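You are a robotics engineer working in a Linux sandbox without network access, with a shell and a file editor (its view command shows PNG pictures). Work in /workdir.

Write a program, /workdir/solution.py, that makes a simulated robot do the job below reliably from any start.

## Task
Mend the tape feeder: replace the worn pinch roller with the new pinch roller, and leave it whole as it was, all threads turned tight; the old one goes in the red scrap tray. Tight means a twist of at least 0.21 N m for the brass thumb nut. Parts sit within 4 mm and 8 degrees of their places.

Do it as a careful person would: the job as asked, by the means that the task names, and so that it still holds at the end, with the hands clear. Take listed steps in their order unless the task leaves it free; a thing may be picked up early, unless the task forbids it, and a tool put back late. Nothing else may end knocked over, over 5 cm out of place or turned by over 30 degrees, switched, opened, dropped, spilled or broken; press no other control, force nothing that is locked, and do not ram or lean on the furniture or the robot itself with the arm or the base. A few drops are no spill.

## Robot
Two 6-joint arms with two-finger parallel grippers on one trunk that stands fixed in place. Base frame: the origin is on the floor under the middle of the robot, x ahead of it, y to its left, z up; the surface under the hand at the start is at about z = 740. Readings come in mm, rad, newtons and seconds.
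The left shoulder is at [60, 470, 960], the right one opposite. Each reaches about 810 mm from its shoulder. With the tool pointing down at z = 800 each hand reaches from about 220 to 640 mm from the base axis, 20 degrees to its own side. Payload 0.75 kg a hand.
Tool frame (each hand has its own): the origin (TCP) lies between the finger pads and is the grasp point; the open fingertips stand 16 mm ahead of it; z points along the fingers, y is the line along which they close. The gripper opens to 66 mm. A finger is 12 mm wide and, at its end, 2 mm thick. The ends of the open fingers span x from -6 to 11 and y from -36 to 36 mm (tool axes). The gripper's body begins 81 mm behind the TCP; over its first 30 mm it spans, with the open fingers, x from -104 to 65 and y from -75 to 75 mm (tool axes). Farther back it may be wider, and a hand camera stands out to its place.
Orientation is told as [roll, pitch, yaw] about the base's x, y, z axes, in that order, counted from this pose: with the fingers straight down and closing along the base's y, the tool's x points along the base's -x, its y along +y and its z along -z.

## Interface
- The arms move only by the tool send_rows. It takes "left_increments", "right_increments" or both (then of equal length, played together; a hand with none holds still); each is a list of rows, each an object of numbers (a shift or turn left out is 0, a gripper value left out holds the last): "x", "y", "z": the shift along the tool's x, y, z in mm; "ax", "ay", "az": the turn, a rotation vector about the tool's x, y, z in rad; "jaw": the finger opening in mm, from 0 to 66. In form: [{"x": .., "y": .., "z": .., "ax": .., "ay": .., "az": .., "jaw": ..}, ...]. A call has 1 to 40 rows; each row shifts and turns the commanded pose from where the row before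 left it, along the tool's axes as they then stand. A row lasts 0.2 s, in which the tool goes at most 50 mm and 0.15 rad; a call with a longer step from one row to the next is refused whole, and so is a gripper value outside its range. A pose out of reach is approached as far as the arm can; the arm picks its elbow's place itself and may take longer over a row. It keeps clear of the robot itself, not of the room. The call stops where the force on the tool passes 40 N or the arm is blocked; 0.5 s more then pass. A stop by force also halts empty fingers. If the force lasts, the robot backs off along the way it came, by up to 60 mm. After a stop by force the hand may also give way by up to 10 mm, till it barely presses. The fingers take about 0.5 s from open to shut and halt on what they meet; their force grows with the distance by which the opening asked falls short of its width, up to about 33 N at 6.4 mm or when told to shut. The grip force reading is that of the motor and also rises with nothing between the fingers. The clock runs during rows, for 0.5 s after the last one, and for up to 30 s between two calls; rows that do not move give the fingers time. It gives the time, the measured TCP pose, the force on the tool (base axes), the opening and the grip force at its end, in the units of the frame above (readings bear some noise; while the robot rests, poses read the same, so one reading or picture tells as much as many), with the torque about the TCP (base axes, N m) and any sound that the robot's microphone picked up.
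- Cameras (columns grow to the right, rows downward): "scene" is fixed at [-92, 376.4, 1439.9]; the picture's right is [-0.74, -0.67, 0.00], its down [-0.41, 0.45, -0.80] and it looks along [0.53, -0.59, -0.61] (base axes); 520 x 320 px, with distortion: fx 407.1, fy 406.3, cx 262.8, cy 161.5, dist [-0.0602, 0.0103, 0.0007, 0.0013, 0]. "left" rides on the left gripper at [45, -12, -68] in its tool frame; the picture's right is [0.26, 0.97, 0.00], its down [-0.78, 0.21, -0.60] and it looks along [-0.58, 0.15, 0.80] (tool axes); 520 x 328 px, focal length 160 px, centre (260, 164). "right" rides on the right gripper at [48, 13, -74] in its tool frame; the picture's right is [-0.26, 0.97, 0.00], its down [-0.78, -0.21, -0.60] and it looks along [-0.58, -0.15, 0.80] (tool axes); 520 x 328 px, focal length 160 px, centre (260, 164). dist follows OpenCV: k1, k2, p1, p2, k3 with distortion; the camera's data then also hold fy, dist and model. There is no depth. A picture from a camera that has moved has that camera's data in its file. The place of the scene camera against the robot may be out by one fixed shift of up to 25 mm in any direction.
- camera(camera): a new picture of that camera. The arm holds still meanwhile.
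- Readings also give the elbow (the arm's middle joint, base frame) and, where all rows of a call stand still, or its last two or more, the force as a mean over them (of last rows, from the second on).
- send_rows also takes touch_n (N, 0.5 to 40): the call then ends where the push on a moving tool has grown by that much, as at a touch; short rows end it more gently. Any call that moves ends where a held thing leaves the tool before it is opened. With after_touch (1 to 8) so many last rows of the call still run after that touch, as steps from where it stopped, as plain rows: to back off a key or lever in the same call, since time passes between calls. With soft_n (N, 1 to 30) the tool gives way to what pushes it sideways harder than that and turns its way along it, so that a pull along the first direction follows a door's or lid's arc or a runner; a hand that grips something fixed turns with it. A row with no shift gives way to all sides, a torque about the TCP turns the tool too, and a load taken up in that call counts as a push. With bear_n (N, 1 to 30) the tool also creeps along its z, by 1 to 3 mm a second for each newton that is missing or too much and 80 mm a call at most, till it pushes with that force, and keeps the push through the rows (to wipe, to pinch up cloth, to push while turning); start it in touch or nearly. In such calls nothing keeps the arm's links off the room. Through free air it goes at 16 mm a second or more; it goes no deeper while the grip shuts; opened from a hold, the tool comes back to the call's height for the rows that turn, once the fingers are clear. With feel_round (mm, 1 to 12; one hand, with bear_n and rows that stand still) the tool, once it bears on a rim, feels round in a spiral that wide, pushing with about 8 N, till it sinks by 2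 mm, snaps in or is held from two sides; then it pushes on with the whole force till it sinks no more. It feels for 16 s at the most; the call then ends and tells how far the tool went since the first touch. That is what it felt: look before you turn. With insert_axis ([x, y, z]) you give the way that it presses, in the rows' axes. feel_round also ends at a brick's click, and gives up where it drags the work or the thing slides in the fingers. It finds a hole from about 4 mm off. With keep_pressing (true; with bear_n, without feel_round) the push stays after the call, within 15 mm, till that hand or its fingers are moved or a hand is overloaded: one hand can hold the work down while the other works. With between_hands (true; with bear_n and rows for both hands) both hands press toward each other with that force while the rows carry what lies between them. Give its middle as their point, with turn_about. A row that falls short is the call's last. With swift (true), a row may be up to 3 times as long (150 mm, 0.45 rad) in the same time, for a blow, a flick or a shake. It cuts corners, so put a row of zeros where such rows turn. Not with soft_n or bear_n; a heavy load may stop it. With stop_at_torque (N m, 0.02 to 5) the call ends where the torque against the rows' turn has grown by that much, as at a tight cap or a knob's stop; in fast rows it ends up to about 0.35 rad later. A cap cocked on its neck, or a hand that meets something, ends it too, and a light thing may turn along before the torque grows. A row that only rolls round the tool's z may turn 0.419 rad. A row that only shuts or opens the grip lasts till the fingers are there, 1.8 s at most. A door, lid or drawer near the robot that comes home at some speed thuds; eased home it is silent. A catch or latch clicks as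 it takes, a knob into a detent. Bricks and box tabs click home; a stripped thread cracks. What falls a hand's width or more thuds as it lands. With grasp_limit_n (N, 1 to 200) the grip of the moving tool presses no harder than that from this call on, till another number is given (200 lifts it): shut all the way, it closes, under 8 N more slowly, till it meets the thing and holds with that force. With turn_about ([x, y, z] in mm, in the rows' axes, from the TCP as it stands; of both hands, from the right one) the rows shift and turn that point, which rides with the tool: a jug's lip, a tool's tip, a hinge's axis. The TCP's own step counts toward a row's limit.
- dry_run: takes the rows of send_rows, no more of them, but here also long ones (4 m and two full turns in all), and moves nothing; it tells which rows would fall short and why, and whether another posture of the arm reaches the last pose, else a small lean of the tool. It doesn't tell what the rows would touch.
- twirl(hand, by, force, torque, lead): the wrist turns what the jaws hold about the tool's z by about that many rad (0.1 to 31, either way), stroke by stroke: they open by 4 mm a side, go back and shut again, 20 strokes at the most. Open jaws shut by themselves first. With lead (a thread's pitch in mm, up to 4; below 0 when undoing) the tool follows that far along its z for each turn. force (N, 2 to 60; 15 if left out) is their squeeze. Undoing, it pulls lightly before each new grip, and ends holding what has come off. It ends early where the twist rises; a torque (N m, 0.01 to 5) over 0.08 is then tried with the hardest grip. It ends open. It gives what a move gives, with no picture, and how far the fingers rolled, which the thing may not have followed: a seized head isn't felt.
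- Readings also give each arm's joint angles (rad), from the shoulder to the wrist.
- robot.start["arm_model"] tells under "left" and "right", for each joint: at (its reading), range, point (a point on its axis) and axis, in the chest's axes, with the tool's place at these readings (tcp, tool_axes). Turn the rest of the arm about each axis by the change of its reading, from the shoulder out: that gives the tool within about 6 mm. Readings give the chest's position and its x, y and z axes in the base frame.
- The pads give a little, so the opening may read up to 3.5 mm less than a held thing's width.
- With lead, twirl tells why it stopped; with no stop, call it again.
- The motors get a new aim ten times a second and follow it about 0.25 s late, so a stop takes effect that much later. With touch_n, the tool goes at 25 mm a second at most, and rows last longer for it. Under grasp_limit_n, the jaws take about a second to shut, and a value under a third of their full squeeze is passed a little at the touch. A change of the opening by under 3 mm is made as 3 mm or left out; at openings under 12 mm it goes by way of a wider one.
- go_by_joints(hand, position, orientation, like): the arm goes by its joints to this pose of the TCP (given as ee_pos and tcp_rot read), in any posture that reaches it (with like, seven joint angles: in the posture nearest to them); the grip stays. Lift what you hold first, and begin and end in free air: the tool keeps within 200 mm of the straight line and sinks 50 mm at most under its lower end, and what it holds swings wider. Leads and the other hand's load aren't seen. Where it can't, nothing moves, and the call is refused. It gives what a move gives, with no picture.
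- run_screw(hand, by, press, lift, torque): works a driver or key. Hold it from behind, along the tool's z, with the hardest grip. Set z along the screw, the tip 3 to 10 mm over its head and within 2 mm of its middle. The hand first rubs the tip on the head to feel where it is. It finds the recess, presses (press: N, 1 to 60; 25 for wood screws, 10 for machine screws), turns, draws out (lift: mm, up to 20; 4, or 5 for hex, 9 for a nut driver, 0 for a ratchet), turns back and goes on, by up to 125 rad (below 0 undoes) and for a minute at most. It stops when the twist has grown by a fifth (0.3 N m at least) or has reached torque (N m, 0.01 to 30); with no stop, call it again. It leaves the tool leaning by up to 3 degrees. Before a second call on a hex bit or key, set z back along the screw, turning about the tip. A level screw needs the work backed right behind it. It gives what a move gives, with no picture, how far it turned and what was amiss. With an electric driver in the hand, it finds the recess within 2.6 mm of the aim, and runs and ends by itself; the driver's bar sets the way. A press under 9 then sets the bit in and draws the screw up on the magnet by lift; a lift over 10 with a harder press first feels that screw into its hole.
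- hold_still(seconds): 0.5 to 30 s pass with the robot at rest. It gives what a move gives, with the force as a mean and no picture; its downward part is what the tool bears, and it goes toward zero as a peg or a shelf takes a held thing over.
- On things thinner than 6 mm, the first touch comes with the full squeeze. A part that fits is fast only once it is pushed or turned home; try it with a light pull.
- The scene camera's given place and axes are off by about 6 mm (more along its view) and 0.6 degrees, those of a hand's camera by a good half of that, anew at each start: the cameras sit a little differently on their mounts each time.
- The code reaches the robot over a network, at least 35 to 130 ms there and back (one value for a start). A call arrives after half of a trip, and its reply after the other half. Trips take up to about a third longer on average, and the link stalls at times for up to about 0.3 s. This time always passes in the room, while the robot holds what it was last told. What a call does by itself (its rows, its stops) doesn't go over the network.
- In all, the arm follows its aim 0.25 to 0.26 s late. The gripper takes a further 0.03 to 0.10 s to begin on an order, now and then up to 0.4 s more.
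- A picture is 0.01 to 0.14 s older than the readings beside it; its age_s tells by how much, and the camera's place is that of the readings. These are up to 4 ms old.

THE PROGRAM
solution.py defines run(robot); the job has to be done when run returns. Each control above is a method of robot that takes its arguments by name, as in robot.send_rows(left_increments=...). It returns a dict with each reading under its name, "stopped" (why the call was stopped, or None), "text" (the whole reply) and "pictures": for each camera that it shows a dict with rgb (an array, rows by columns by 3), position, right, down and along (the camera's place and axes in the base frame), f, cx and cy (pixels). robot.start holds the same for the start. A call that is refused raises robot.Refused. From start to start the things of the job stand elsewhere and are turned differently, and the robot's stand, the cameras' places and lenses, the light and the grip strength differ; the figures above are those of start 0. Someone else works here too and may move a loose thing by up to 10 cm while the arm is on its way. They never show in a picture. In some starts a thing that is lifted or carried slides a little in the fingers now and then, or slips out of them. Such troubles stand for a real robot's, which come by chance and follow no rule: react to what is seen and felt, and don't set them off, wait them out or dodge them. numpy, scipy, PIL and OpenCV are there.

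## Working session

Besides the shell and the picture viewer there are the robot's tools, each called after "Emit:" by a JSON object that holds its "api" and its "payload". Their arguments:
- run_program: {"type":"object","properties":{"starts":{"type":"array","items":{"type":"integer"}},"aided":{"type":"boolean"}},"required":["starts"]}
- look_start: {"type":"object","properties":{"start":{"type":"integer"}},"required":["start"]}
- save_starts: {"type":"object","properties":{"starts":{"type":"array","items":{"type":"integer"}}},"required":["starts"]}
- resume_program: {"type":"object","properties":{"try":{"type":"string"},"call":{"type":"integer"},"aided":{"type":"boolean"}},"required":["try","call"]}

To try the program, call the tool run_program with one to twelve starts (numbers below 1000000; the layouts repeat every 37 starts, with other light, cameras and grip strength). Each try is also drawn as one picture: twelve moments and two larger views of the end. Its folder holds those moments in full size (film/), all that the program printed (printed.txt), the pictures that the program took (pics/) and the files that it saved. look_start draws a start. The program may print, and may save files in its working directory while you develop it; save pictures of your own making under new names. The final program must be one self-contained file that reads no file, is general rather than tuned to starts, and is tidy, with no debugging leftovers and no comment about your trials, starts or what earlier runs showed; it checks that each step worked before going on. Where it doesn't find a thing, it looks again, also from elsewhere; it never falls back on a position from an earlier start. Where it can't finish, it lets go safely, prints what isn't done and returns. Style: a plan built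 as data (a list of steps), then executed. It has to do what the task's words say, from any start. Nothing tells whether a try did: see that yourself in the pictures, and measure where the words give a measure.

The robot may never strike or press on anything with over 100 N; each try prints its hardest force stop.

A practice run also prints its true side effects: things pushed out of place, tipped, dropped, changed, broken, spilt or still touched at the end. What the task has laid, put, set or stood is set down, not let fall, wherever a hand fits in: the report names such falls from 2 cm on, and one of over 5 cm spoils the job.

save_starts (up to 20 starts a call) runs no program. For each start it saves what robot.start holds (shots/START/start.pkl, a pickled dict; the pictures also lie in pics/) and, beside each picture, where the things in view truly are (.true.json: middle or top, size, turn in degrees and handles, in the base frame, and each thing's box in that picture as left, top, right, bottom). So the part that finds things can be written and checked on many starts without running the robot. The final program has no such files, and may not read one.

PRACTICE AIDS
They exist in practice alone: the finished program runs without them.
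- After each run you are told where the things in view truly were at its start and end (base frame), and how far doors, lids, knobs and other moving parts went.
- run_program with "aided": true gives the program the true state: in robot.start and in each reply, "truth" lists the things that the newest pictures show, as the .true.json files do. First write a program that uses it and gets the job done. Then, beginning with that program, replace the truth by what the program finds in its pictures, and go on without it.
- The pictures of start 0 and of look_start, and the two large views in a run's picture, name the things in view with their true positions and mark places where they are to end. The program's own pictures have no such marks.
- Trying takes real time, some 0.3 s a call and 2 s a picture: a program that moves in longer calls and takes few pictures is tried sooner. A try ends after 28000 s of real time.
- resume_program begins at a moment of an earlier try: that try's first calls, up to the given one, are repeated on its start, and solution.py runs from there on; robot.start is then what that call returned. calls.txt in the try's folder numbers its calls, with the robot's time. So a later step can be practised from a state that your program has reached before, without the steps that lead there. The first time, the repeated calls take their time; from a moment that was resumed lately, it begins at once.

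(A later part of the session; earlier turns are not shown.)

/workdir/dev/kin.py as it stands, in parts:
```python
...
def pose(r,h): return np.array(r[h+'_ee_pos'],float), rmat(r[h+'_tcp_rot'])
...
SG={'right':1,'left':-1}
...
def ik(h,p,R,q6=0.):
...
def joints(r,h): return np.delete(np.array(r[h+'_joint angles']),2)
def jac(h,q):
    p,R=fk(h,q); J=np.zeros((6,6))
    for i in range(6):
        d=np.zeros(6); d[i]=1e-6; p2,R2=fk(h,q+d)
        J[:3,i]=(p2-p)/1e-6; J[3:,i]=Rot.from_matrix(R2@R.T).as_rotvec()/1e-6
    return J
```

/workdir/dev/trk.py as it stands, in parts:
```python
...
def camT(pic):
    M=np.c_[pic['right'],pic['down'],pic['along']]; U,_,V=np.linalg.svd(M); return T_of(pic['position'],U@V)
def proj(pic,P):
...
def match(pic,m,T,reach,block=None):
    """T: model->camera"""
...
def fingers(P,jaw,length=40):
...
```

```bash
mkdir -p /workdir/src; cd /workdir/src; cat > a_geom.py <<'E'
"""Mends the tape feeder: swaps its pinch roller and closes it up again.

Lengths are in mm and angles in rad. Poses are 4 x 4 matrices.
"""
import cv2
import numpy as np
from scipy.spatial.transform import Rotation

TABLE = 740.0
HANDS = ("left", "right")


# ---------------------------------------------------------------- geometry

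def turn(vector):
    return Rotation.from_rotvec(vector).as_matrix()


def rx(a):
    c, s = np.cos(a), np.sin(a)
    return np.array([[1.0, 0, 0], [0, c, -s], [0, s, c]])


def ry(a):
    c, s = np.cos(a), np.sin(a)
    return np.array([[c, 0, s], [0, 1.0, 0], [-s, 0, c]])


def rz(a):
    c, s = np.cos(a), np.sin(a)
    return np.array([[c, -s, 0], [s, c, 0], [0, 0, 1.0]])


def frame(place=(0, 0, 0), axes=np.eye(3)):
    T = np.eye(4)
    T[:3, :3], T[:3, 3] = axes, place
    return T


def shift(x=0, y=0, z=0):
    return frame((x, y, z))


def inv(T):
    return frame(-T[:3, :3].T @ T[:3, 3], T[:3, :3].T)


def carry(T, points):
    return np.asarray(points) @ T[:3, :3].T + T[:3, 3]


def from_vector(v):
    return frame(v[:3], turn(v[3:]))


def to_vector(T):
    return np.r_[T[:3, 3], Rotation.from_matrix(T[:3, :3]).as_rotvec()]


def wrap(a, period=2 * np.pi):
    return (a + period / 2) % period - period / 2


def bearing(v):
    return np.arctan2(v[1], v[0])


def norm(v):
    return np.linalg.norm(v, axis=-1)


def slopes(f, x, steps):
    """Jacobian of f at x by forward differences."""
    f0 = f(x)
    return np.stack([(f(x + d) - f0) / d.sum() for d in np.eye(len(x)) * steps], -1)


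# -------------------------------------------------------------- kinematics

DOWN = np.diag([-1.0, 1, -1])
SIDE = {"left": -1, "right": 1}
SHOULDER = {h: np.array([60.0, -470.0 * s, 960.0]) for h, s in SIDE.items()}
UPPER_ARM = np.array([60.0, 0, 300.0])
FOREARM, WRIST = 300.0, 199.8


def forward(hand, q):
    s = SIDE[hand]
    swing = rz(s * q[0])
    forearm = swing @ ry(q[1] + q[2])
    axes = forearm @ rz(s * q[3]) @ ry(q[4]) @ rz(s * q[5])
    place = SHOULDER[hand] + swing @ ry(q[1]) @ UPPER_ARM + forearm[:, 2] * FOREARM + axes[:, 2] * WRIST
    return frame(place, axes)


def wrist_of(hand, T):
    return T[:3, 3] - T[:3, 2] * WRIST - SHOULDER[hand]


def inverse(hand, T, roll=0.0):
    """Joint angles for a tool pose, the last one taken nearest to roll."""
    s, w = SIDE[hand], wrist_of(hand, T)
    upper, crank = norm(UPPER_ARM), np.arctan2(UPPER_ARM[0], UPPER_ARM[2])
    bend = np.arccos(np.clip((w @ w - upper ** 2 - FOREARM ** 2) / (2 * upper * FOREARM), -1, 1))
    lift = np.arctan2(norm(w[:2]), w[2]) - np.arctan2(FOREARM * np.sin(bend), upper + FOREARM * np.cos(bend))
    M = (rz(bearing(w)) @ ry(lift + bend)).T @ T[:3, :3]
    last = s * np.arctan2(M[2, 1], -M[2, 0])
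    return np.array([s * bearing(w), lift - crank, bend + crank, s * bearing(M[:, 2]),
                     np.arccos(np.clip(M[2, 2], -1, 1)), roll + wrap(last - roll)])


def gravity_levers(q):
    """Rough share of the arm's weight that each joint bears."""
    elbow = UPPER_ARM[0] * np.cos(q[1]) + UPPER_ARM[2] * np.sin(q[1])
    wrist, tool = FOREARM * np.sin(q[1] + q[2]), 100 * np.sin(q[1] + q[2] + q[4])
    return np.array([0, 1.6 * elbow + 1.2 * wrist + 0.8 * tool, 1.2 * wrist + 0.8 * tool, 0, 0.8 * tool, 0]) / 600


E
cat > b_shapes.py <<'E'
# ------------------------------------------------------------------ shapes

class Solid:
    """Convex body spanned between two rings of corners."""

    def __init__(self, A, B, paint, smooth=False):
        A, B = np.array(A, float), np.array(B, float)
        n, middle = len(A), (A.mean(0) + B.mean(0)) / 2

        def outward(N, P):
            return N / norm(N)[:, None] * np.sign(np.sum(N * (P - middle), 1))[:, None]

        sides = outward(np.cross(np.roll(A, -1, 0) - A, B - A), A)
        U, V = [np.tile(outward(np.cross(X[1] - X[0], X[2] - X[1])[None], X[:1]), (n, 1)) for X in (A, B)]
        self.normals = np.vstack([sides, U[:1], V[:1]])
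        self.offsets = np.sum(self.normals * np.vstack([A, A[:1], B[:1]]), 1)
        self.starts, self.ends = np.vstack([A, B, A]), np.vstack([np.roll(A, -1, 0), np.roll(B, -1, 0), B])
        self.face1, self.face2 = np.vstack([sides] * 3), np.vstack([U, V, np.roll(sides, 1, 0)])
        self.smooth = np.r_[np.zeros(2 * n, bool), np.full(n, smooth)]
        self.corners, self.paint = np.vstack([A, B]), paint


def prism(outline, axis, span, paint, smooth=False):
    rings = [np.roll(np.c_[np.array(outline, float), np.full(len(outline), float(w))], axis + 1, 1) for w in span]
    return Solid(*rings, paint, smooth)


def box(x, y, z, paint):
    return prism([(x[0], y[0]), (x[1], y[0]), (x[1], y[1]), (x[0], y[1])], 2, z, paint)


def rod(middle, radius, axis, span, paint, n=24):
    a, r = np.arange(n) * 2 * np.pi / n, radius / (1 - (np.pi / n) ** 2 / 3)
    return prism(np.c_[middle[0] + r * np.cos(a), middle[1] + r * np.sin(a)], axis, span, paint, True)


class Model:
    """Solids with points sampled along their edges."""

    def __init__(self, solids, gap=3.0, counts=None):
        def joined(key):
            return np.concatenate([getattr(s, key) for s in solids])

        a, b = joined("starts"), joined("ends")
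        length = norm(b - a)
        self.counts = counts = np.maximum(1, np.round(length / gap)).astype(int) if counts is None else counts
        edge = np.repeat(np.arange(len(a)), counts)
        part = np.concatenate([(np.arange(k) + 0.5) / k for k in counts])
        self.solids = solids
        self.points = a[edge] + (b - a)[edge] * part[:, None]
        self.tangents = ((b - a) / length[:, None])[edge]
        self.face1, self.face2, self.smooth = joined("face1")[edge], joined("face2")[edge], joined("smooth")[edge]
        self.owner = np.repeat(np.arange(len(solids)), [len(s.starts) for s in solids])[edge]

    def hides(self, points, eye, owner=None):
        rays = (eye - points) / norm(eye - points)[:, None]
        hidden = np.zeros(len(points), bool)
        for i, solid in enumerate(self.solids):
            rate = rays @ solid.normals.T
            t = (solid.offsets - points @ solid.normals.T) / np.where(abs(rate) < 1e-9, 1e-9, rate)
            enter, leave = np.where(rate < 0, t, -1e9).max(1), np.where(rate >= 0, t, 1e9).min(1)
            hit = leave > np.maximum(enter, 0) + 0.3
            hidden |= hit if owner is None else hit & (owner != i)
        return hidden

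    def visible(self, eye, outline_only=False):
        front1, front2 = [np.sum((eye - self.points) * n, 1) > 0 for n in (self.face1, self.face2)]
        i = np.flatnonzero(np.where(self.smooth | outline_only, front1 != front2, front1 | front2))
        return i[~self.hides(self.points[i], eye, self.owner[i])]


# The feeder's own frame lies on the table under its middle, with x along the bridge.
POST_X = 70.0
ROLLER_Z, ROLLER_RADIUS = 66.0, 18.0
BRIDGE_Z, NUT_Z, STUD_TOP = 92.0, 103.0, 108.0


def feeder_model(fitted):
    solids = [box((-86.9, 86.9), (-57.1, 57.1), (0, 11.7), "blue"), rod((0, 32), 16, 0, (-35, 35), "steel")]
    for s in (-1, 1):
        for t in (-1, 1):
            cheek = [(t * 8, 11.7), (t * 33.8, 11.7), (t * 33.8, 49), (t * 22, 81.6), (t * 8, 81.6)]
            solids.append(prism(cheek, 0, (s * 38.1, s * 51.7), "blue"))
        solids.append(box((-38, 38), (s * 21, s * 54.8), (44, 46), "white"))
        solids.append(rod((s * POST_X, 0), 7.8, 2, (11.7, 87.2), "steel"))
        if s in fitted:
            solids.append(rod((s * POST_X, 0), 13.7, 2, (97, 109), "brass"))
    if "roller" in fitted:
        solids.append(rod((0, ROLLER_Z), ROLLER_RADIUS, 0, (-35, 35), "rubber"))
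    if "bridge" in fitted:
        solids.append(box((-85, 85), (-14, 14), (87.2, 97), "white"))
    return Model(solids)


def finger_model(opening, length=40):
    def ring(s, back):
        x = (-1.45 - 0.358 * back, 8.26 + 0.203 * back)
        y = (s * (opening / 2 + 0.08 + 0.099 * back), s * (opening / 2 + 1.88 + 0.437 * back))
        return [(x[i], y[j], 16 - back) for i, j in ((0, 0), (1, 0), (1, 1), (0, 1))]

    return Model([Solid(ring(s, 0), ring(s, length), "black") for s in (-1, 1)], gap=1.0)


E
cat > c_vision.py <<'E'
# ------------------------------------------------------------------ vision

def sample(image, pixels):
    x, y = pixels[..., 0].astype(np.float32), pixels[..., 1].astype(np.float32)
    return cv2.remap(image, x, y, cv2.INTER_LINEAR, borderMode=cv2.BORDER_REPLICATE)


class View:
    """One picture with its camera's data."""

    def __init__(self, data):
        self.data, self.rgb = data, np.ascontiguousarray(data["rgb"])
        U, _, V = np.linalg.svd(np.c_[data["right"], data["down"], data["along"]])
        self.given = frame(data["position"], U @ V)
        r, g, b = np.moveaxis(np.sqrt(self.rgb.astype(np.float32) / 255) * 100, 2, 0)
        layers = (((r + g + b) / 3, 0.6), (1.5 * (r - g), 0.9), (1.5 * (b - (r + g) / 2), 0.9))
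        self.tones = np.dstack([cv2.GaussianBlur(layer, (0, 0), blur) for layer, blur in layers])
        self.blocked = np.zeros(self.rgb.shape[:2], np.float32)

    def project(self, points):
        d, depth = self.data, np.maximum(points[..., 2], 1e-3)
        x, y = points[..., 0] / depth, points[..., 1] / depth
        if "dist" in d:
            k1, k2, p1, p2, k3 = d["dist"]
            r = np.minimum(x * x + y * y, 1.5)
            g = 1 + k1 * r + k2 * r ** 2 + k3 * r ** 3
            x, y = x * g + 2 * p1 * x * y + p2 * (r + 2 * x * x), y * g + p1 * (r + 2 * y * y) + 2 * p2 * x * y
        return np.stack([d["cx"] - 0.5 + d["f"] * x, d["cy"] - 0.5 + d.get("fy", d["f"]) * y], -1)

    def free(self, points, margin=3):
        """Which points (camera axes) fall in the picture, clear of the fingers."""
        pixels, (height, width) = self.project(points), self.blocked.shape
        ok = (points[:, 2] > 15) & np.all((pixels > margin) & (pixels < (width - 1 - margin, height - 1 - margin)), 1)
        if ok.any():
            ok[ok] = sample(self.blocked, pixels[ok][None])[0] < 0.01
        return ok

    def edge_lines(self, model, T, i):
        """Pixel, direction, normal and foreshortening of the model's edge points i."""
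        pixels = self.project(carry(T, model.points[i]))
        along = self.project(carry(T, model.points[i] + 0.5 * model.tangents[i])) - pixels
        length = norm(along) + 1e-9
        along /= length[:, None]
        return pixels, along, np.c_[-along[:, 1], along[:, 0]], length


def peak_between(values, k):
    """Height of each row's peak k and its offset in samples."""
    a, b, c = [values[np.arange(len(k)), k + d] for d in (-1, 0, 1)]
    return b, 0.5 * np.clip((a - c) / np.minimum(a - 2 * b + c, -1e-6), -1, 1)


def match_edges(view, model, T, reach):
    """Pairs the model's visible edge points with the nearest clear edges of the picture."""
    i = model.visible(inv(T)[:3, 3])
    i = i[view.free(carry(T, model.points[i]))]
    if not len(i):
        return i, np.zeros((0, 2)), np.zeros((0, 2)), np.zeros(0)
    pixels, along, across, length = view.edge_lines(model, T, i)
    steps = np.arange(-reach - 1, reach + 1.01, 0.5)
    grid = pixels[:, None] + steps[None, :, None] * across[:, None]
    profile = sum(sample(view.tones, grid + k * along[:, None]) for k in (-1, 0, 1)) / 3
    rise, steps = norm(profile[:, 2:] - profile[:, :-2]), steps[1:-1]
    peaks = (rise[:, 1:-1] >= rise[:, :-2]) & (rise[:, 1:-1] > rise[:, 2:])
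    score = peaks * np.minimum(rise[:, 1:-1], 8) * np.exp(-0.5 * (steps[1:-1] / (0.6 * reach)) ** 2)
    k = score.argmax(1) + 1
    height, offset = peak_between(rise, k)
    weight = np.clip((height - 1.2) / 4, 0, 1) * (score.max(1) > 0) * np.minimum(1, 3 * length)
    return i, pixels + (steps[k] + 0.5 * offset)[:, None] * across, across, weight


def fit_model(view, model, guess, spread, reaches=(10, 8, 6, 4, 3, 2, 2), match=match_edges):
    """Fits a model's pose in the camera's frame; spread is the covariance of the guess.

    Gives the pose, the share of edges that agree and the information that the picture holds.
    """
    T, prior = guess, np.linalg.inv(spread)
    for reach in reaches:
        i, pixels, across, weight = match(view, model, T, reach)

        def misses(v):
            return np.sum((view.project(carry(T @ from_vector(v), model.points[i])) - pixels) * across, 1)

        J = slopes(misses, np.zeros(6), 1e-4)
        for _ in range(3):
            r = misses(np.zeros(6))
            w = weight / (1 + (4 * r / reach) ** 2) ** 2 / (0.5 * reach) ** 2
            information = J.T @ (J * w[:, None])
            pull = J.T @ (w * r) + prior @ to_vector(inv(guess) @ T)
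            T = T @ from_vector(-np.linalg.solve(information + prior, pull))
    return T, np.sum(weight * (abs(r) < 0.7)) / max(20, len(weight)), information


def match_fingers(view, model, T, reach):
    """Pairs the fingers' outline with dark-to-light steps."""
    i = model.visible(inv(T)[:3, 3], outline_only=True)
    i = i[model.points[i, 2] > -23]
    pixels, _, across, _ = view.edge_lines(model, T, i)
    middles = view.project(carry(T, [s.corners.mean(0) for s in model.solids]))[model.owner[i]]
    across *= np.sign(np.sum((pixels - middles) * across, 1))[:, None]
    steps = np.arange(-reach - 1, reach + 1.01, 0.5)
    profile = sample(view.tones[..., 0], pixels[:, None] + steps[None, :, None] * across[:, None])
    rise = profile[:, 2:] - profile[:, :-2]
    k = rise[:, 1:-1].argmax(1) + 1
    height, offset = peak_between(rise, k)
    return i, pixels + (steps[k + 1] + 0.5 * offset)[:, None] * across, across, np.clip((height - 5) / 5, 0, 1)


def dark_mask(view):
    rgb = cv2.GaussianBlur(view.rgb, (0, 0), 1).astype(int)
    mask = ((rgb.max(2) < 75) & (np.ptp(rgb, axis=2) < 14)).astype(np.uint8)
    mask[:112] = 0
    return cv2.dilate(cv2.morphologyEx(mask, cv2.MORPH_OPEN, np.ones((3, 3))), np.ones((7, 7))).astype(np.float32)


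E
cd /workdir; python3 - <<'E'
import pickle,numpy as np
s=pickle.load(open('shots/11/start.pkl','rb'))
print(s.keys()); print({k:(v if k!='rgb' else v.shape) for k,v in s['pictures']['right'].items()}); print(s['text'][:1500])
L=pickle.load(open('runs/005_start16/log.pkl','rb'))
print(L[5][2]['text']); print([e for e in L if e[0]=='camera'][0][2]['text'])
E
```

```text
dict_keys(['stopped', 'text', 't', 'left_ee_pos', 'left_tcp_rot', 'left_wrist_force', 'left_ft_torque', 'left_opening', 'left_grasp_force', 'left_joint angles', 'left_elbow', 'right_ee_pos', 'right_tcp_rot', 'right_wrist_force', 'right_ft_torque', 'right_opening', 'right_grasp_force', 'right_joint angles', 'right_elbow', 'chest position', 'chest axes', 'pictures', 'arm_model'])
{'position': array([ 255.2, -275.2, 1176.2]), 'right': array([ 0.2527,  0.9675, -0.0068]), 'down': array([ 0.7797, -0.1995,  0.5935]), 'along': array([ 0.5728, -0.1552, -0.8048]), 'f': 160.5, 'cx': 260.0, 'cy': 164.0, 'age_s': 0.047, 'rgb': (328, 520, 3)}
t: 0.0
left_ee_pos: [354.3, 5.1, 1000.2]
left_tcp_rot: [0.014, 0.009, -0.002]
left_wrist_force: [-1.0, 1.8, -0.4]
left_ft_torque: [0.0, 0.0, -0.01]
left_opening: 66.1
left_grasp_force: 0.0
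left_joint angles: [1.007, 0.869, 0.0, 0.391, 0.0, 1.897, 1.005]
left_elbow: [202.9, 244.0, 1108.0]
right_ee_pos: [303.3, -288.3, 1101.3]
right_tcp_rot: [-0.005, 0.006, 0.002]
right_wrist_force: [0.3, -0.3, 0.3]
right_ft_torque: [0.0, 0.0, 0.0]
right_opening: 66.1
right_grasp_force: 0.0
right_joint angles: [0.642, -0.173, 0.0, 1.627, 0.0, 1.696, 0.639]
right_elbow: [66.0, -466.0, 1266.0]
chest position: [-0.1, -0.1, 960.0]
chest axes: [[1.0, 0.0, 0.0], [0.0, 1.0, 0.0], [0.0, 0.0, 1.0]]
taken
taken
```

```bash
cd /workdir/dev; cat > t6.py <<'E'
from kin import *
import sys; sys.path.insert(0,'../src'); import a_geom as G
np.set_printoptions(suppress=True,linewidth=200,precision=2)
for run in ['004_start11']+[f'005_start{s}' for s in (0,3,15,16)]:
    L=pickle.load(open(f'/workdir/runs/{run}/log.pkl','rb'))
    for h in SG:
        A=[]
        for name,k,r,cmd in L:
            if (name=='send_rows' and h+'_increments' in k):
                q=joints(r,h); qq=ik(h,*pose(r,h),q[5]); qc=ik(h,*cmd[h],q[5])
                if q[4]>.3:
                    tau=jac(h,q).T@np.r_[np.array(r[h+'_wrist_force'])/1000,r[h+'_ft_torque']]
                    A.append(((qc-qq)*1000,tau,G.gravity_levers(q)))
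        if len(A)<10: continue
        lag,tau,g=map(np.array,zip(*A)); o=[]
        for j in range(6):
            X=np.c_[tau[:,j],np.ones(len(g)),g[:,j]] if j in (1,2) else np.c_[tau[:,j],np.ones(len(g))]; c=np.linalg.lstsq(X,lag[:,j],rcond=None)[0]; o.append('%s %.1f/%.1f'%(c,(X@c-lag[:,j]).std(),lag[:,j].std()))
        print(run,h,len(A),' | '.join(o))
E
python3 t6.py
```

```text
004_start11 right 115 [-1.52 -0.7 ] 1.6/1.7 | [ -2.98 -35.01  30.74] 9.1/9.3 | [ -2.4  -13.63  29.15] 3.8/5.0 | [10.62  3.38] 2.8/3.1 | [-0.52 -2.31] 4.3/4.3 | [-23.33  -2.13] 3.9/4.0
005_start0 right 18 [-2.83  0.03] 1.9/1.9 | [  9.71   2.71 -18.25] 15.8/18.0 | [ -2.15 -40.15  82.4 ] 7.4/9.7 | [14.97  1.63] 4.2/4.4 | [ 0.45 -3.16] 6.5/6.6 | [10.88 -1.44] 5.7/5.7
005_start0 left 18 [-3.07  0.04] 2.2/2.4 | [12.11 -4.35 -8.25] 16.6/19.8 | [ -2.65 -53.36 103.02] 8.6/11.6 | [-0.23 -1.03] 4.4/4.4 | [ 1.2 -1. ] 8.6/8.9 | [19.52 -1.03] 4.5/4.5
005_start3 right 18 [0.93 1.96] 1.9/1.9 | [24.33 -7.73 -7.28] 12.9/17.5 | [ -3.52 -15.73  29.08] 5.9/9.9 | [-12.93  -3.39] 4.6/4.8 | [1.83 0.69] 6.8/7.4 | [-81.54   1.7 ] 5.6/6.0
005_start3 left 18 [2.06 1.42] 3.6/3.6 | [  8.46   6.44 -12.36] 18.4/20.0 | [ -2.43 -46.31  80.81] 7.0/9.5 | [-24.92  -4.36] 5.6/6.1 | [1.12 0.73] 7.4/7.6 | [9.68 1.22] 5.6/5.6
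005_start15 right 18 [-2.09 -0.3 ] 2.1/2.1 | [ 10.25   0.11 -10.49] 18.1/19.8 | [ -3.2  -37.52  68.43] 6.4/10.2 | [-10.62   3.62] 4.8/4.9 | [0.18 0.52] 6.8/6.8 | [-99.04  -3.67] 4.9/5.6
005_start15 left 18 [1.09 0.24] 3.1/3.1 | [17.89 -9.77  2.09] 12.0/17.8 | [ -4.91  40.17 -69.83] 9.1/14.1 | [-31.88   0.86] 5.3/5.8 | [2.12 1.13] 6.5/7.5 | [-138.65   -0.47] 5.7/6.7
005_start16 right 18 [5.91 2.11] 2.6/2.9 | [11.35 -3.6  -1.56] 15.7/18.0 | [-3.64 -2.47 -1.03] 4.9/9.8 | [-34.68  -1.08] 4.0/5.5 | [1.8  1.53] 5.3/6.0 | [-59.16  -0.42] 6.7/6.9
005_start16 left 18 [-2.98  0.09] 2.9/3.0 | [  8.61  12.9  -19.99] 15.8/18.5 | [ -3.14 -51.7   86.28] 8.2/12.3 | [10.75  2.32] 5.6/5.7 | [1.38 4.63] 7.6/8.0 | [-72.07  -2.83] 7.0/7.3
```

```bash
cd /workdir/src; cat > d_robot.py <<'E'
# ------------------------------------------------------------------- robot

class Trouble(Exception):
    """A step did not do what it should."""


class Calibration:
    """Joint offsets, sag and camera mounts of both arms, and the feeder's place, as one Kalman filter."""

    BLOCK = {"left": 0, "right": 15}
    ARM_SPREAD = [0.02, 0.025, 0.02, 0.04, 0.03, 0.04, 0.007, 0.007, 0.007, 3, 3, 5, 0.004, 0.004, 0.004]
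    FEEDER = slice(30, 33)

    def __init__(self, mounts):
        self.mounts, self.x = mounts, np.zeros(33)
        self.P = np.diag(np.r_[self.ARM_SPREAD, self.ARM_SPREAD, 1, 1, 1] ** 2.0)
        for hand in HANDS:
            q = np.array([0.8, 0.5, 1.4, 0, 1.2, 0])
            self.update(lambda x: self.tool(hand, q, x)[:3, 3] - forward(hand, q)[:3, 3], np.eye(3) / 7 ** 2)

    def arm(self, hand, x=None):
        return (self.x if x is None else x)[self.BLOCK[hand]:self.BLOCK[hand] + 15]

    def offsets(self, hand, q, x=None):
        y = self.arm(hand, x)
        return y[:6] + np.array([0, y[6], y[7], 0, y[8], 0]) * gravity_levers(q)

    def tool(self, hand, q, x=None):
        return forward(hand, q + self.offsets(hand, q, x))

    def mount(self, hand, x=None):
        y, given = self.arm(hand, x), self.mounts[hand]
        return frame(given[:3, 3] + y[9:12], turn(y[12:]) @ given[:3, :3])

    def camera(self, hand, q, x=None):
        return self.tool(hand, q, x) @ self.mount(hand, x)

    def feeder(self, x=None):
        px, py, yaw = (self.x if x is None else x)[self.FEEDER]
        return frame((px, py, TABLE), rz(yaw))

    def put_feeder(self, place, yaw, spread):
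        self.x[self.FEEDER] = *place[:2], yaw
        self.P[self.FEEDER], self.P[:, self.FEEDER] = 0, 0
        self.loosen_feeder(*spread)

    def loosen_feeder(self, mm, rad):
        self.P[self.FEEDER, self.FEEDER] += np.diag([mm, mm, rad]) ** 2

    def predict(self, pose_of):
        """A pose that depends on the state, with its covariance."""
        T = pose_of(self.x)
        J = slopes(lambda x: to_vector(inv(T) @ pose_of(x)), self.x, 1e-5)
        return T, J @ self.P @ J.T

    def update(self, misses, information):
        x, prior = self.x, np.linalg.inv(self.P)
        for _ in range(2):
            J = slopes(misses, x, 1e-5)
            P = np.linalg.inv(prior + J.T @ information @ J)
            x = x - P @ (J.T @ information @ misses(x) + prior @ (x - self.x))
        self.x, self.P = x, (P + P.T) / 2

    def observe(self, pose_of, seen, information, floor):
        noise = np.linalg.inv(information + 1e-6 * np.eye(6)) + np.diag(floor) ** 2
        self.update(lambda x: to_vector(inv(seen) @ pose_of(x)), np.linalg.inv(noise))


class Hand:
    """Moves one arm to true poses, making up for the play that friction leaves in its joints."""

    PLAY = np.array([[-3, -30, -10, -5, -7, -5], [3, 15, 12, 5, 6, 5]]) / 1000
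    LEVER = np.array([500, 500, 350, 200, 200, 40])

    def __init__(self, cell, name):
        self.cell, self.name = cell, name
        self.aim, self.play = self.joints(), self.PLAY.copy()

    def reading(self, key):
        return self.cell.state[f"{self.name}_{key}"]

    def read_pose(self):
        return frame(self.reading("ee_pos"), Rotation.from_euler("xyz", self.reading("tcp_rot")).as_matrix() @ DOWN)

    def joints(self):
        return inverse(self.name, self.read_pose(), self.reading("joint angles")[6])

    def pose(self):
        return self.cell.calibration.tool(self.name, self.joints())

    def joints_for(self, T):
        q = inverse(self.name, T)
        q -= self.cell.calibration.offsets(self.name, q)
        return q

    def path(self, start, end, step, angle):
        """Poses from one set of joint angles to another: the wrist keeps its course about the shoulder."""
        def spread(q):
            w = wrist_of(self.name, forward(self.name, q))
            return np.array([q[0], norm(w[:2]), w[2], q[3], q[1] + q[2] + q[4], q[5]])

        def pose(c):
            wrist = SHOULDER[self.name] + rz(SIDE[self.name] * c[0]) @ (c[1], 0, c[2])
            q = inverse(self.name, frame(wrist + (0, 0, WRIST)))
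            return forward(self.name, [*q[:3], c[3], c[4] - q[1] - q[2], c[5]])

        a, b, n = spread(start), spread(end), 1
        while True:
            poses = [pose(a + (b - a) * k / n) for k in range(n + 1)]
            moves = np.array([to_vector(inv(A) @ B) for A, B in zip(poses, poses[1:])])
            excess = max(norm(moves[:, :3]).max() / step, norm(moves[:, 3:]).max() / angle)
            if excess <= 1:
                return moves
            n = max(n + 1, int(n * excess))

    def send(self, aim, step=35, angle=0.14, jaw=None, rest=0, **options):
        rows = [dict(zip(("x", "y", "z", "ax", "ay", "az"), map(float, v))) for v in self.path(self.aim, aim, step, angle)]
        rows += [{} for _ in range(rest)]
        if jaw is not None:
            rows[0]["jaw"] = float(jaw)
        self.aim = aim
        for k in range(0, len(rows), 40):
            reply = self.cell.call("send_rows", **{f"{self.name}_increments": rows[k:k + 40]}, **options)
            if reply["stopped"]:
                return reply
        return reply

    def move(self, T, tight=0.0, **options):
        """One stroke to the pose T; joints within tight (mm at the tool) of their goal are left alone."""
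        goal, before = self.joints_for(T), self.joints()
        way = np.sign(goal - before) * (abs(goal - before) * self.LEVER > tight)
        play = np.where(way > 0, self.play[1], self.play[0])
        aim = np.where(way == 0, self.aim, goal + play)
        reply = self.send(aim, **options)
        if not reply["stopped"]:
            after = self.joints()
            for j in np.flatnonzero(way * (abs(goal - before) < 0.04)):
                self.play[int(way[j] > 0), j] += np.clip(goal[j] - after[j], -0.008, 0.008) * 0.8
        return reply

    def miss(self, T):
        now = self.pose()
        return np.r_[now[:3, 3] - T[:3, 3], Rotation.from_matrix(now[:3, :3] @ T[:3, :3].T).as_rotvec()]

    def settle(self, T, flat=0.6, height=1.5, tilt=0.015, tries=8):
        for _ in range(tries):
            miss = self.miss(T)
            if norm(miss[:2]) < flat and abs(miss[2]) < height and norm(miss[3:]) < tilt:
                return True
            self.move(T, tight=0.3, step=4, angle=0.03)
        return False

    def jaw(self, opening, **options):
        return self.cell.call("send_rows", **{f"{self.name}_increments": [{"jaw": float(opening)}]}, **options)

    def look(self):
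        view = View(self.cell.call("camera", camera=self.name)["pictures"][self.name])
        read = view.given @ inv(self.cell.calibration.mounts[self.name])
        view.hand, view.joints = self.name, inverse(self.name, read, self.reading("joint angles")[6])
        view.opening, view.blocked = self.reading("opening"), dark_mask(view)
        return view


class Cell:
    """The robot, and what is known of the things on the table."""

    def __init__(self, robot):
        self.robot, self.state = robot, robot.start
        self.hands = {name: Hand(self, name) for name in HANDS}
        self.calibration = Calibration({name: inv(hand.read_pose()) @ View(robot.start["pictures"][name]).given
                                        for name, hand in self.hands.items()})
        self.fitted = {-1, 1, "bridge", "roller"}
        self.random = np.random.default_rng(0)

    def call(self, control, **arguments):
        reply = getattr(self.robot, control)(**arguments)
        if "left_ee_pos" in reply:
            self.state = reply
        return reply

    def best_fit(self, view, model, guess, spread, tries, enough, **options):
        best = None
        for k in range(tries):
            start = guess @ from_vector(self.random.multivariate_normal(np.zeros(6), spread) * (k > 0))
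            found = fit_model(view, model, start, 9 * spread, **options)
            best = found if best is None or found[1] > best[1] else best
            if best[1] > enough:
                break
        return best

    def learn_mount(self, view):
        def tool_seen(x):
            return inv(self.calibration.mount(view.hand, x))

        guess, spread = self.calibration.predict(tool_seen)
        T, share, information = self.best_fit(view, finger_model(view.opening), guess, spread, 6, 0.8,
                                              reaches=(14, 10, 6, 4, 3, 2, 2), match=match_fingers)
        print("mount", view.hand, round(share, 2), inv(T)[:3, 3].round(1))
        if share > 0.5:
            self.calibration.observe(tool_seen, T, information, [0.2, 0.2, 0.4, 0.002, 0.002, 0.002])
        return share > 0.5

    def learn_feeder(self, view, tries=12, needed=0.5):
        def feeder_seen(x):
            return inv(self.calibration.camera(view.hand, view.joints, x)) @ self.calibration.feeder(x)

        guess, spread = self.calibration.predict(feeder_seen)
        spread += np.diag([0.7, 0.7, 0.7, 0.005, 0.005, 0.005]) ** 2
        reaches = (10, 8, 6, 4, 3, 2, 2) if spread[:3, :3].trace() > 16 else (4, 3, 2, 2)
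        T, share, information = self.best_fit(view, feeder_model(self.fitted), guess, spread, tries, 0.64, reaches=reaches)
        v = to_vector(inv(guess) @ T); print("feeder", view.hand, round(share, 2), v[:3].round(1), np.degrees(v[3:]).round(1))
        if share > needed:
            self.calibration.observe(feeder_seen, T, information, [0.2, 0.2, 0.3, 0.003, 0.003, 0.002])
        return share > needed


E
cat > z_dev.py <<'E'
# ---- dev
import pickle, time
LOG=[]; OUT=open('out.txt','w')
_print=print
def print(*a): _print(*a,file=OUT,flush=True)
np.set_printoptions(suppress=True,linewidth=200,precision=2)
class Proxy:
    def __init__(s,robot): s.robot=robot; s.start=robot.start; s.Refused=robot.Refused; LOG.append(('start',{},robot.start,None)); s.npic=0
    def __getattr__(s,name):
        def f(**k):
            r=getattr(s.robot,name)(**k); c=getattr(s,'cell',None) if 'cell' in s.__dict__ else None
            LOG.append((name,k,r,None if c is None else dict(x=c.calibration.x.copy(),aim={h:c.hands[h].aim.copy() for h in HANDS},fitted=set(c.fitted))))
            if name=='camera': print('  [pic %d call %d %s]'%(s.npic,len(LOG)-1,k['camera'])); s.npic+=1
            else:
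                t=[l for l in r['text'].split('\n') if not l.startswith(('t:','left_','right_','chest','left joints','right joints'))]
                if r.get('stopped') or name!='send_rows' or len(t)>1: print('  [call %d %s]'%(len(LOG)-1,name),r.get('stopped'),t)
            return r
        return f
def show(tag,h,T=None):
    m=h.miss(T) if T is not None else np.zeros(6); F=inv(h.cell.calibration.feeder())@h.pose()
    print(tag,'t',h.cell.state['t'],'inF',F[:3,3].round(1),'miss',m[:3].round(1),np.degrees(m[3:]).round(1),'lag',((h.aim-h.joints())*1000).round().astype(int),'q6 %.2f'%h.joints()[5],'F',h.reading('wrist_force'),h.reading('ft_torque'),'jaw',h.reading('opening'),h.reading('grasp_force'))
def truth(cell,name): return [t for t in cell.robot.start['truth'] if t['name']==name and 'centre' in t]
def tool_at(h,place,yaw=0,lean=0):
    a=bearing(np.array(place)-SHOULDER[h.name]); return frame(place,rz(a)@ry(-lean)@rz(yaw)@DOWN)
def run(robot):
    p=Proxy(robot); cell=Cell(p); p.cell=cell
    try: experiment(cell)
    except Exception:
        import traceback; print(traceback.format_exc()); _print(traceback.format_exc()[-600:])
    finally: pickle.dump(LOG,open('log.pkl','wb'))
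def prepare(cell,names):
    f=truth(cell,'tape feeder frame')[0]; cal=cell.calibration; cal.put_feeder(f['centre'],np.radians(f['yaw']),(2,.02))
    for h in cell.hands.values(): h.move(tool_at(h,[300,-400*SIDE[h.name],1030]))
    for n in names:
        h=cell.hands[n]; c=cal.feeder()[:3,3]; d=(c-SHOULDER[n])[:2]; D=norm(d); d/=D
        for back,z,lean,yaw in ((90,960,-.1,0),(20,915,0,0),(20,915,0,1.4),(20,915,0,-1.4),(60,900,.4,0)):
            h.move(tool_at(h,np.r_[SHOULDER[n][:2]+d*min(D-back,560),z],yaw,lean)); v=h.look(); cell.learn_mount(v); cell.learn_feeder(v)
        print('cal',cal.arm(n),cal.x[30:])
E
cat > x1.py <<'E'
def experiment(cell):
    prepare(cell,['right']); h=cell.hands['right']; cal=cell.calibration; F=cal.feeder()
    s=min((-1,1),key=lambda s:norm(carry(F,(70*s,0,0))-SHOULDER['right']))
    def over(z,yaw=0): return tool_at(h,carry(cal.feeder(),(70*s,0,z)),yaw)
    h.move(over(160),jaw=44); show('over',h,over(160)); v=h.look(); cell.learn_feeder(v); cell.learn_mount(v)
    for z in (140,128,115):
        for k in range(4): h.move(over(z),tight=.3,step=4); show('down %d'%z,h,over(z))
        v=h.look(); cell.learn_feeder(v)
    h.jaw(0); show('shut',h,over(115)); h.look()
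    h.jaw(38); show('open',h,over(115)); h.look()
    for k in range(6):
        r=cell.call('twirl',hand='right',by=-6.3,lead=-1.0,force=20); show('twirl',h,over(115)); h.look()
        print([ (t['name'],t['centre'],t['yaw']) for t in LOG[-1][2].get('truth',[]) if 'nut' in t['name'] or 'frame' in t['name']])
        if h.reading('opening')<30: break
    h.jaw(h.reading('opening')); show('still',h)
    h.move(over(160),step=4); show('up',h,over(160)); h.look()
E
cat > mk <<'E'
#!/bin/bash
cd /workdir/src; cat [a-h]_*.py z_dev.py $1 > ../solution.py; python3 -c "import ast;ast.parse(open('/workdir/solution.py').read())"
E
chmod +x mk; ./mk x1.py
```

```text
(no output)
```

Emit:
{"api": "run_program", "payload": {"starts": [11], "aided": true}}

```text
start 11: the program ran to its end; ended at 288 s after 48 calls; force stops 0; side effects: none; picture: runs/006_start11/film.png
truly, at the start (base frame, mm): tape feeder frame middle [353.0, -165.0, 794.0], turned -92.0 degrees; drive roller middle [353.0, -165.0, 772.0], turned -92.0 degrees; new pinch roller middle [336.0, 184.0, 758.0], turned -26.0 degrees; pressure bridge middle [353.0, -165.0, 826.0], turned -92.0 degrees; brass thumb nut middle [355.0, -95.0, 843.0], turned -92.0 degrees; brass thumb nut middle [351.0, -235.0, 843.0], turned -92.0 degrees; worn pinch roller middle [353.0, -165.0, 806.0], turned -92.0 degrees; red scrap tray top [465.0, -370.0, 744.0], turned -90.0 degrees; roller rest middle [475.0, 150.0, 755.0], turned -90.0 degrees; leaflet middle [702.0, 19.0, 873.0], turned -82.0 degrees; red scrap tray middle [465.0, -370.0, 760.0], turned -90.0 degrees
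truly, at the end (base frame, mm): tape feeder frame middle [353.0, -165.0, 794.0], turned -92.0 degrees; drive roller middle [353.0, -165.0, 772.0], turned -92.0 degrees; new pinch roller middle [336.0, 184.0, 758.0], turned -26.0 degrees; pressure bridge middle [353.0, -165.0, 826.0], turned -92.0 degrees; brass thumb nut middle [355.0, -95.0, 843.0], turned -92.0 degrees; brass thumb nut middle [350.0, -235.0, 849.0], turned -91.0 degrees; worn pinch roller middle [353.0, -165.0, 806.0], turned -92.0 degrees; red scrap tray top [465.0, -370.0, 744.0], turned -90.0 degrees; red scrap tray middle [465.0, -370.0, 760.0], turned -90.0 degrees; square sign block middle [305.0, -620.0, 755.0], turned -104.0 degrees; aluminium spacer middle [380.0, -620.0, 751.0], turned -85.0 degrees; cotton word block middle [460.0, -615.0, 755.0], turned -84.0 degrees; roller rest middle [475.0, 150.0, 755.0], turned -90.0 degrees; leaflet middle [702.0, 19.0, 873.0], turned -82.0 degrees
```

```bash
cd /workdir; cat runs/006_start11/out.txt; python3 dev/mont.py 006 "range(5,18)" 4 0.9
```

```text
  [pic 0 call 4 right]
mount right 0.92 [ 49.2  12.3 -69.2]
feeder right 0.59 [5.  6.1 0.2] [ 1.2 -1.  -1.2]
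  [pic 1 call 6 right]
mount right 0.91 [ 49.2  12.4 -69.1]
feeder right 0.67 [-1.5 -0.2 -0.7] [-0.1  0.1  0.2]
  [pic 2 call 8 right]
mount right 0.75 [ 49.   12.3 -69.2]
feeder right 0.75 [ 0.9  0.9 -0.4] [ 0.1 -0.3  0.1]
  [pic 3 call 10 right]
mount right 0.94 [ 49.3  12.3 -69.1]
feeder right 0.68 [-0.4  0.5 -0.2] [ 0.1  0.1 -0.1]
  [pic 4 call 12 right]
mount right 0.88 [ 49.3  12.5 -69. ]
feeder right 0.77 [0.7 1.1 0.9] [ 0.8 -0.1 -0.1]
cal [-0.01 -0.    0.    0.03  0.01 -0.04  0.   -0.    0.    0.73 -0.66  5.5   0.   -0.01  0.  ] [ 352.64 -164.87   -1.61]
over t 22.0 inF [ 68.9  -1.4 160. ] miss [-1.4  1.2 -0. ] [ 0.8  0.1 -0.2] lag [  0  15 -16  -3  13   2] q6 0.03 F [-5.5, -4.7, -0.7] [0.04, -0.14, 0.02] jaw 44.1 0.1
  [pic 5 call 14 right]
feeder right 0.7 [0.3 0.5 0.3] [ 0.3 -0.1 -0.1]
mount right 0.82 [ 49.3  12.1 -69. ]
down 140 t 24.2 inF [ 70.4  -1.  140.2] miss [-1.  -0.3  0.2] [ 0.2  0.2 -0.1] lag [ 3 13  6 -2 -4 -2] q6 0.04 F [1.6, 1.1, 4.1] [-0.14, 0.18, -0.02] jaw 44.1 0.2
down 140 t 25.3 inF [ 69.1   1.6 139.8] miss [ 1.6  0.8 -0.2] [0.1 0.  0.2] lag [ 4  7 -1 -3 -6  2] q6 0.03 F [-5.2, -4.3, 0.0] [0.1, -0.25, 0.03] jaw 44.1 0.1
down 140 t 26.5 inF [ 69.    1.6 141.7] miss [1.6 0.9 1.7] [ 0.2 -0.4  0.3] lag [  4 -27  11  -1  -3   0] q6 0.03 F [5.3, 4.3, -2.7] [0.18, -0.14, 0.0] jaw 44.1 0.1
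down 140 t 27.9 inF [ 70.6  -0.9 139.8] miss [-0.9 -0.6 -0.2] [-0.2 -0.   0.4] lag [ 2 10  7  1  2 -2] q6 0.04 F [1.6, 0.8, 2.3] [-0.02, 0.03, 0.0] jaw 44.1 0.1
  [pic 6 call 19 right]
feeder right 0.69 [ 0.3 -0.1  0.3] [ 0.2 -0.2 -0. ]
down 128 t 29.4 inF [ 69.5   0.2 129.7] miss [0.2 0.5 1.7] [-0.1  0.2  0.2] lag [ -3   9  15   3 -16  -2] q6 0.04 F [0.6, 0.7, 3.5] [-0.2, 0.13, 0.02] jaw 44.1 0.0
down 128 t 30.2 inF [ 70.6  -0.6 127.4] miss [-0.6 -0.6 -0.6] [-0.1  0.2  0.2] lag [ -2   8  12   4 -13  -1] q6 0.03 F [0.8, 0.8, 3.7] [-0.2, 0.16, 0.01] jaw 44.1 0.1
down 128 t 32.0 inF [ 70.    1.  128.7] miss [ 1.  -0.   0.7] [ 0.4 -0.4  0. ] lag [  0 -23  -6   2  -4   0] q6 0.03 F [1.1, 1.0, -3.8] [-0.11, 0.05, 0.03] jaw 44.1 0.0
down 128 t 33.4 inF [ 70.5   0.1 128.7] miss [ 0.1 -0.5  0.7] [-0.  -0.   0.3] lag [ 5 11 -6 -1  1  2] q6 0.03 F [-5.3, -4.3, -0.4] [0.15, -0.15, -0.04] jaw 44.1 0.1
  [pic 7 call 24 right]
feeder right 0.65 [0.3 0.  0.5] [ 0.1 -0.1 -0. ]
down 115 t 35.2 inF [ 70.7  -1.  114.7] miss [-1.  -0.6 -0.3] [0.  0.1 0.3] lag [ 5 13  8 -3 -5  3] q6 0.03 F [1.2, 0.3, 3.4] [-0.12, 0.21, 0.01] jaw 44.1 0.1
down 115 t 36.2 inF [ 70.4  -1.  113.5] miss [-1.  -0.3 -1.5] [-0.1  0.3  0.3] lag [ 4  9 -8 -3  1  2] q6 0.03 F [-5.2, -5.0, -0.2] [0.16, -0.12, -0.01] jaw 44.1 0.1
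down 115 t 37.5 inF [ 69.2   0.5 115.3] miss [0.5 0.7 0.3] [-0.2 -0.   0.3] lag [  3 -27  -2   3  -4  -3] q6 0.04 F [-0.7, -0.5, -6.5] [0.14, -0.19, 0.06] jaw 44.1 0.0
down 115 t 38.6 inF [ 70.1   0.4 115.5] miss [ 0.4 -0.2  0.5] [ 0.1 -0.2  0.2] lag [ -2 -24   7   5  -3   0] q6 0.03 F [6.1, 5.4, -1.6] [-0.17, 0.18, 0.05] jaw 44.1 0.0
  [pic 8 call 29 right]
feeder right 0.64 [0.2 0.2 0.1] [ 0.2 -0.1  0. ]
shut t 40.0 inF [ 70.2   0.  115.6] miss [-0.  -0.2  0.6] [0.3 0.  0.1] lag [  0 -23   6  -2  -4   4] q6 0.03 F [6.1, 4.9, 0.4] [-0.02, 0.33, 0.09] jaw 26.4 33.2
  [pic 9 call 31 right]
open t 40.9 inF [ 70.7   0.2 115.6] miss [ 0.2 -0.7  0.6] [ 0.2 -0.1 -0. ] lag [  0 -23   5   2  -4  -1] q6 0.03 F [5.4, 4.3, -2.8] [-0.06, 0.09, -0.05] jaw 38.3 0.0
  [pic 10 call 33 right]
  [call 34 twirl] None ['fingers rolled: -6.301', 'strokes: 8']
twirl t 111.9 inF [ 69.9  -0.6 115.8] miss [-0.6  0.1  0.8] [ -0.6  -1.5 127.9] lag [  -3  -12  -11    3   21 2228] q6 -2.19 F [0.3, 0.8, 0.2] [-0.09, 0.03, 0.0] jaw 41.8 0.2
  [pic 11 call 35 right]
[('tape feeder frame', [353.0, -165.0, 794.0], -92.0), ('brass thumb nut', [355.0, -95.0, 843.0], -92.0), ('brass thumb nut', [351.0, -235.0, 844.0], -93.0)]
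  [call 36 twirl] None ['fingers rolled: -6.301', 'strokes: 3']
twirl t 144.7 inF [ 70.   -0.5 116. ] miss [-0.5  0.   1. ] [ -0.6  -1.6 127. ] lag [  -2  -11  -11    1   22 2215] q6 -2.18 F [-0.8, 0.7, 0.8] [-0.08, 0.04, 0.0] jaw 41.5 0.1
  [pic 12 call 37 right]
[('tape feeder frame', [353.0, -165.0, 794.0], -92.0), ('brass thumb nut', [355.0, -95.0, 843.0], -92.0), ('brass thumb nut', [351.0, -235.0, 845.0], -91.0)]
  [call 38 twirl] None ['fingers rolled: -6.301', 'strokes: 3']
twirl t 177.5 inF [ 70.1  -0.2 115.9] miss [-0.2 -0.1  0.9] [ -0.3  -2.  126.2] lag [   1   -9  -15   -6   28 2209] q6 -2.18 F [-0.5, -0.1, 0.5] [-0.07, 0.03, 0.0] jaw 41.5 0.2
  [pic 13 call 39 right]
[('tape feeder frame', [353.0, -165.0, 794.0], -92.0), ('brass thumb nut', [355.0, -95.0, 843.0], -92.0), ('brass thumb nut', [351.0, -235.0, 846.0], -89.0)]
  [call 40 twirl] None ['fingers rolled: -6.301', 'strokes: 3']
twirl t 211.3 inF [ 70.   -0.2 116.3] miss [-0.2 -0.   1.3] [  0.1  -2.1 125.5] lag [   5   -9  -13  -13   24 2204] q6 -2.17 F [-0.7, 0.0, 0.5] [-0.1, 0.04, -0.01] jaw 41.5 0.1
  [pic 14 call 41 right]
[('tape feeder frame', [353.0, -165.0, 794.0], -92.0), ('brass thumb nut', [355.0, -95.0, 843.0], -92.0), ('brass thumb nut', [351.0, -235.0, 847.0], -90.0)]
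  [call 42 twirl] None ['fingers rolled: -6.301', 'strokes: 3']
twirl t 245.2 inF [ 70.1  -0.  116.4] miss [-0.  -0.1  1.4] [  0.2  -2.2 125. ] lag [   6   -9  -13  -16   25 2198] q6 -2.16 F [-0.1, 0.7, 1.1] [-0.02, 0.03, 0.04] jaw 41.5 0.1
  [pic 15 call 43 right]
[('tape feeder frame', [353.0, -165.0, 794.0], -92.0), ('brass thumb nut', [355.0, -95.0, 843.0], -92.0), ('brass thumb nut', [351.0, -235.0, 848.0], -90.0)]
  [call 44 twirl] None ['fingers rolled: -6.301', 'strokes: 3']
twirl t 284.3 inF [ 70.1   0.7 116.7] miss [ 0.7 -0.1  1.7] [  0.1  -2.3 132.7] lag [   7  -10  -10  -16   24 2334] q6 -2.30 F [3.0, 1.7, 0.9] [-0.07, 0.16, -0.02] jaw 62.1 0.1
  [pic 16 call 45 right]
[('tape feeder frame', [353.0, -165.0, 794.0], -92.0), ('brass thumb nut', [355.0, -95.0, 843.0], -92.0), ('brass thumb nut', [350.0, -235.0, 849.0], -91.0)]
still t 285.2 inF [ 70.2   0.6 116.6] miss [0. 0. 0.] [0. 0. 0.] lag [   7  -10  -11  -16   24 2334] q6 -2.30 F [3.3, 2.3, 0.7] [-0.1, 0.15, -0.02] jaw 62.1 0.1
up t 288.2 inF [ 74.2  -6.  153.1] miss [-6.1 -4.  -6.9] [  0.9  -0.9 132.8] lag [  12  -12  -47  -17   39 2340] q6 -2.30 F [-1.0, -0.7, -5.2] [0.21, -0.15, -0.03] jaw 62.1 0.1
  [pic 17 call 48 right]
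18
```

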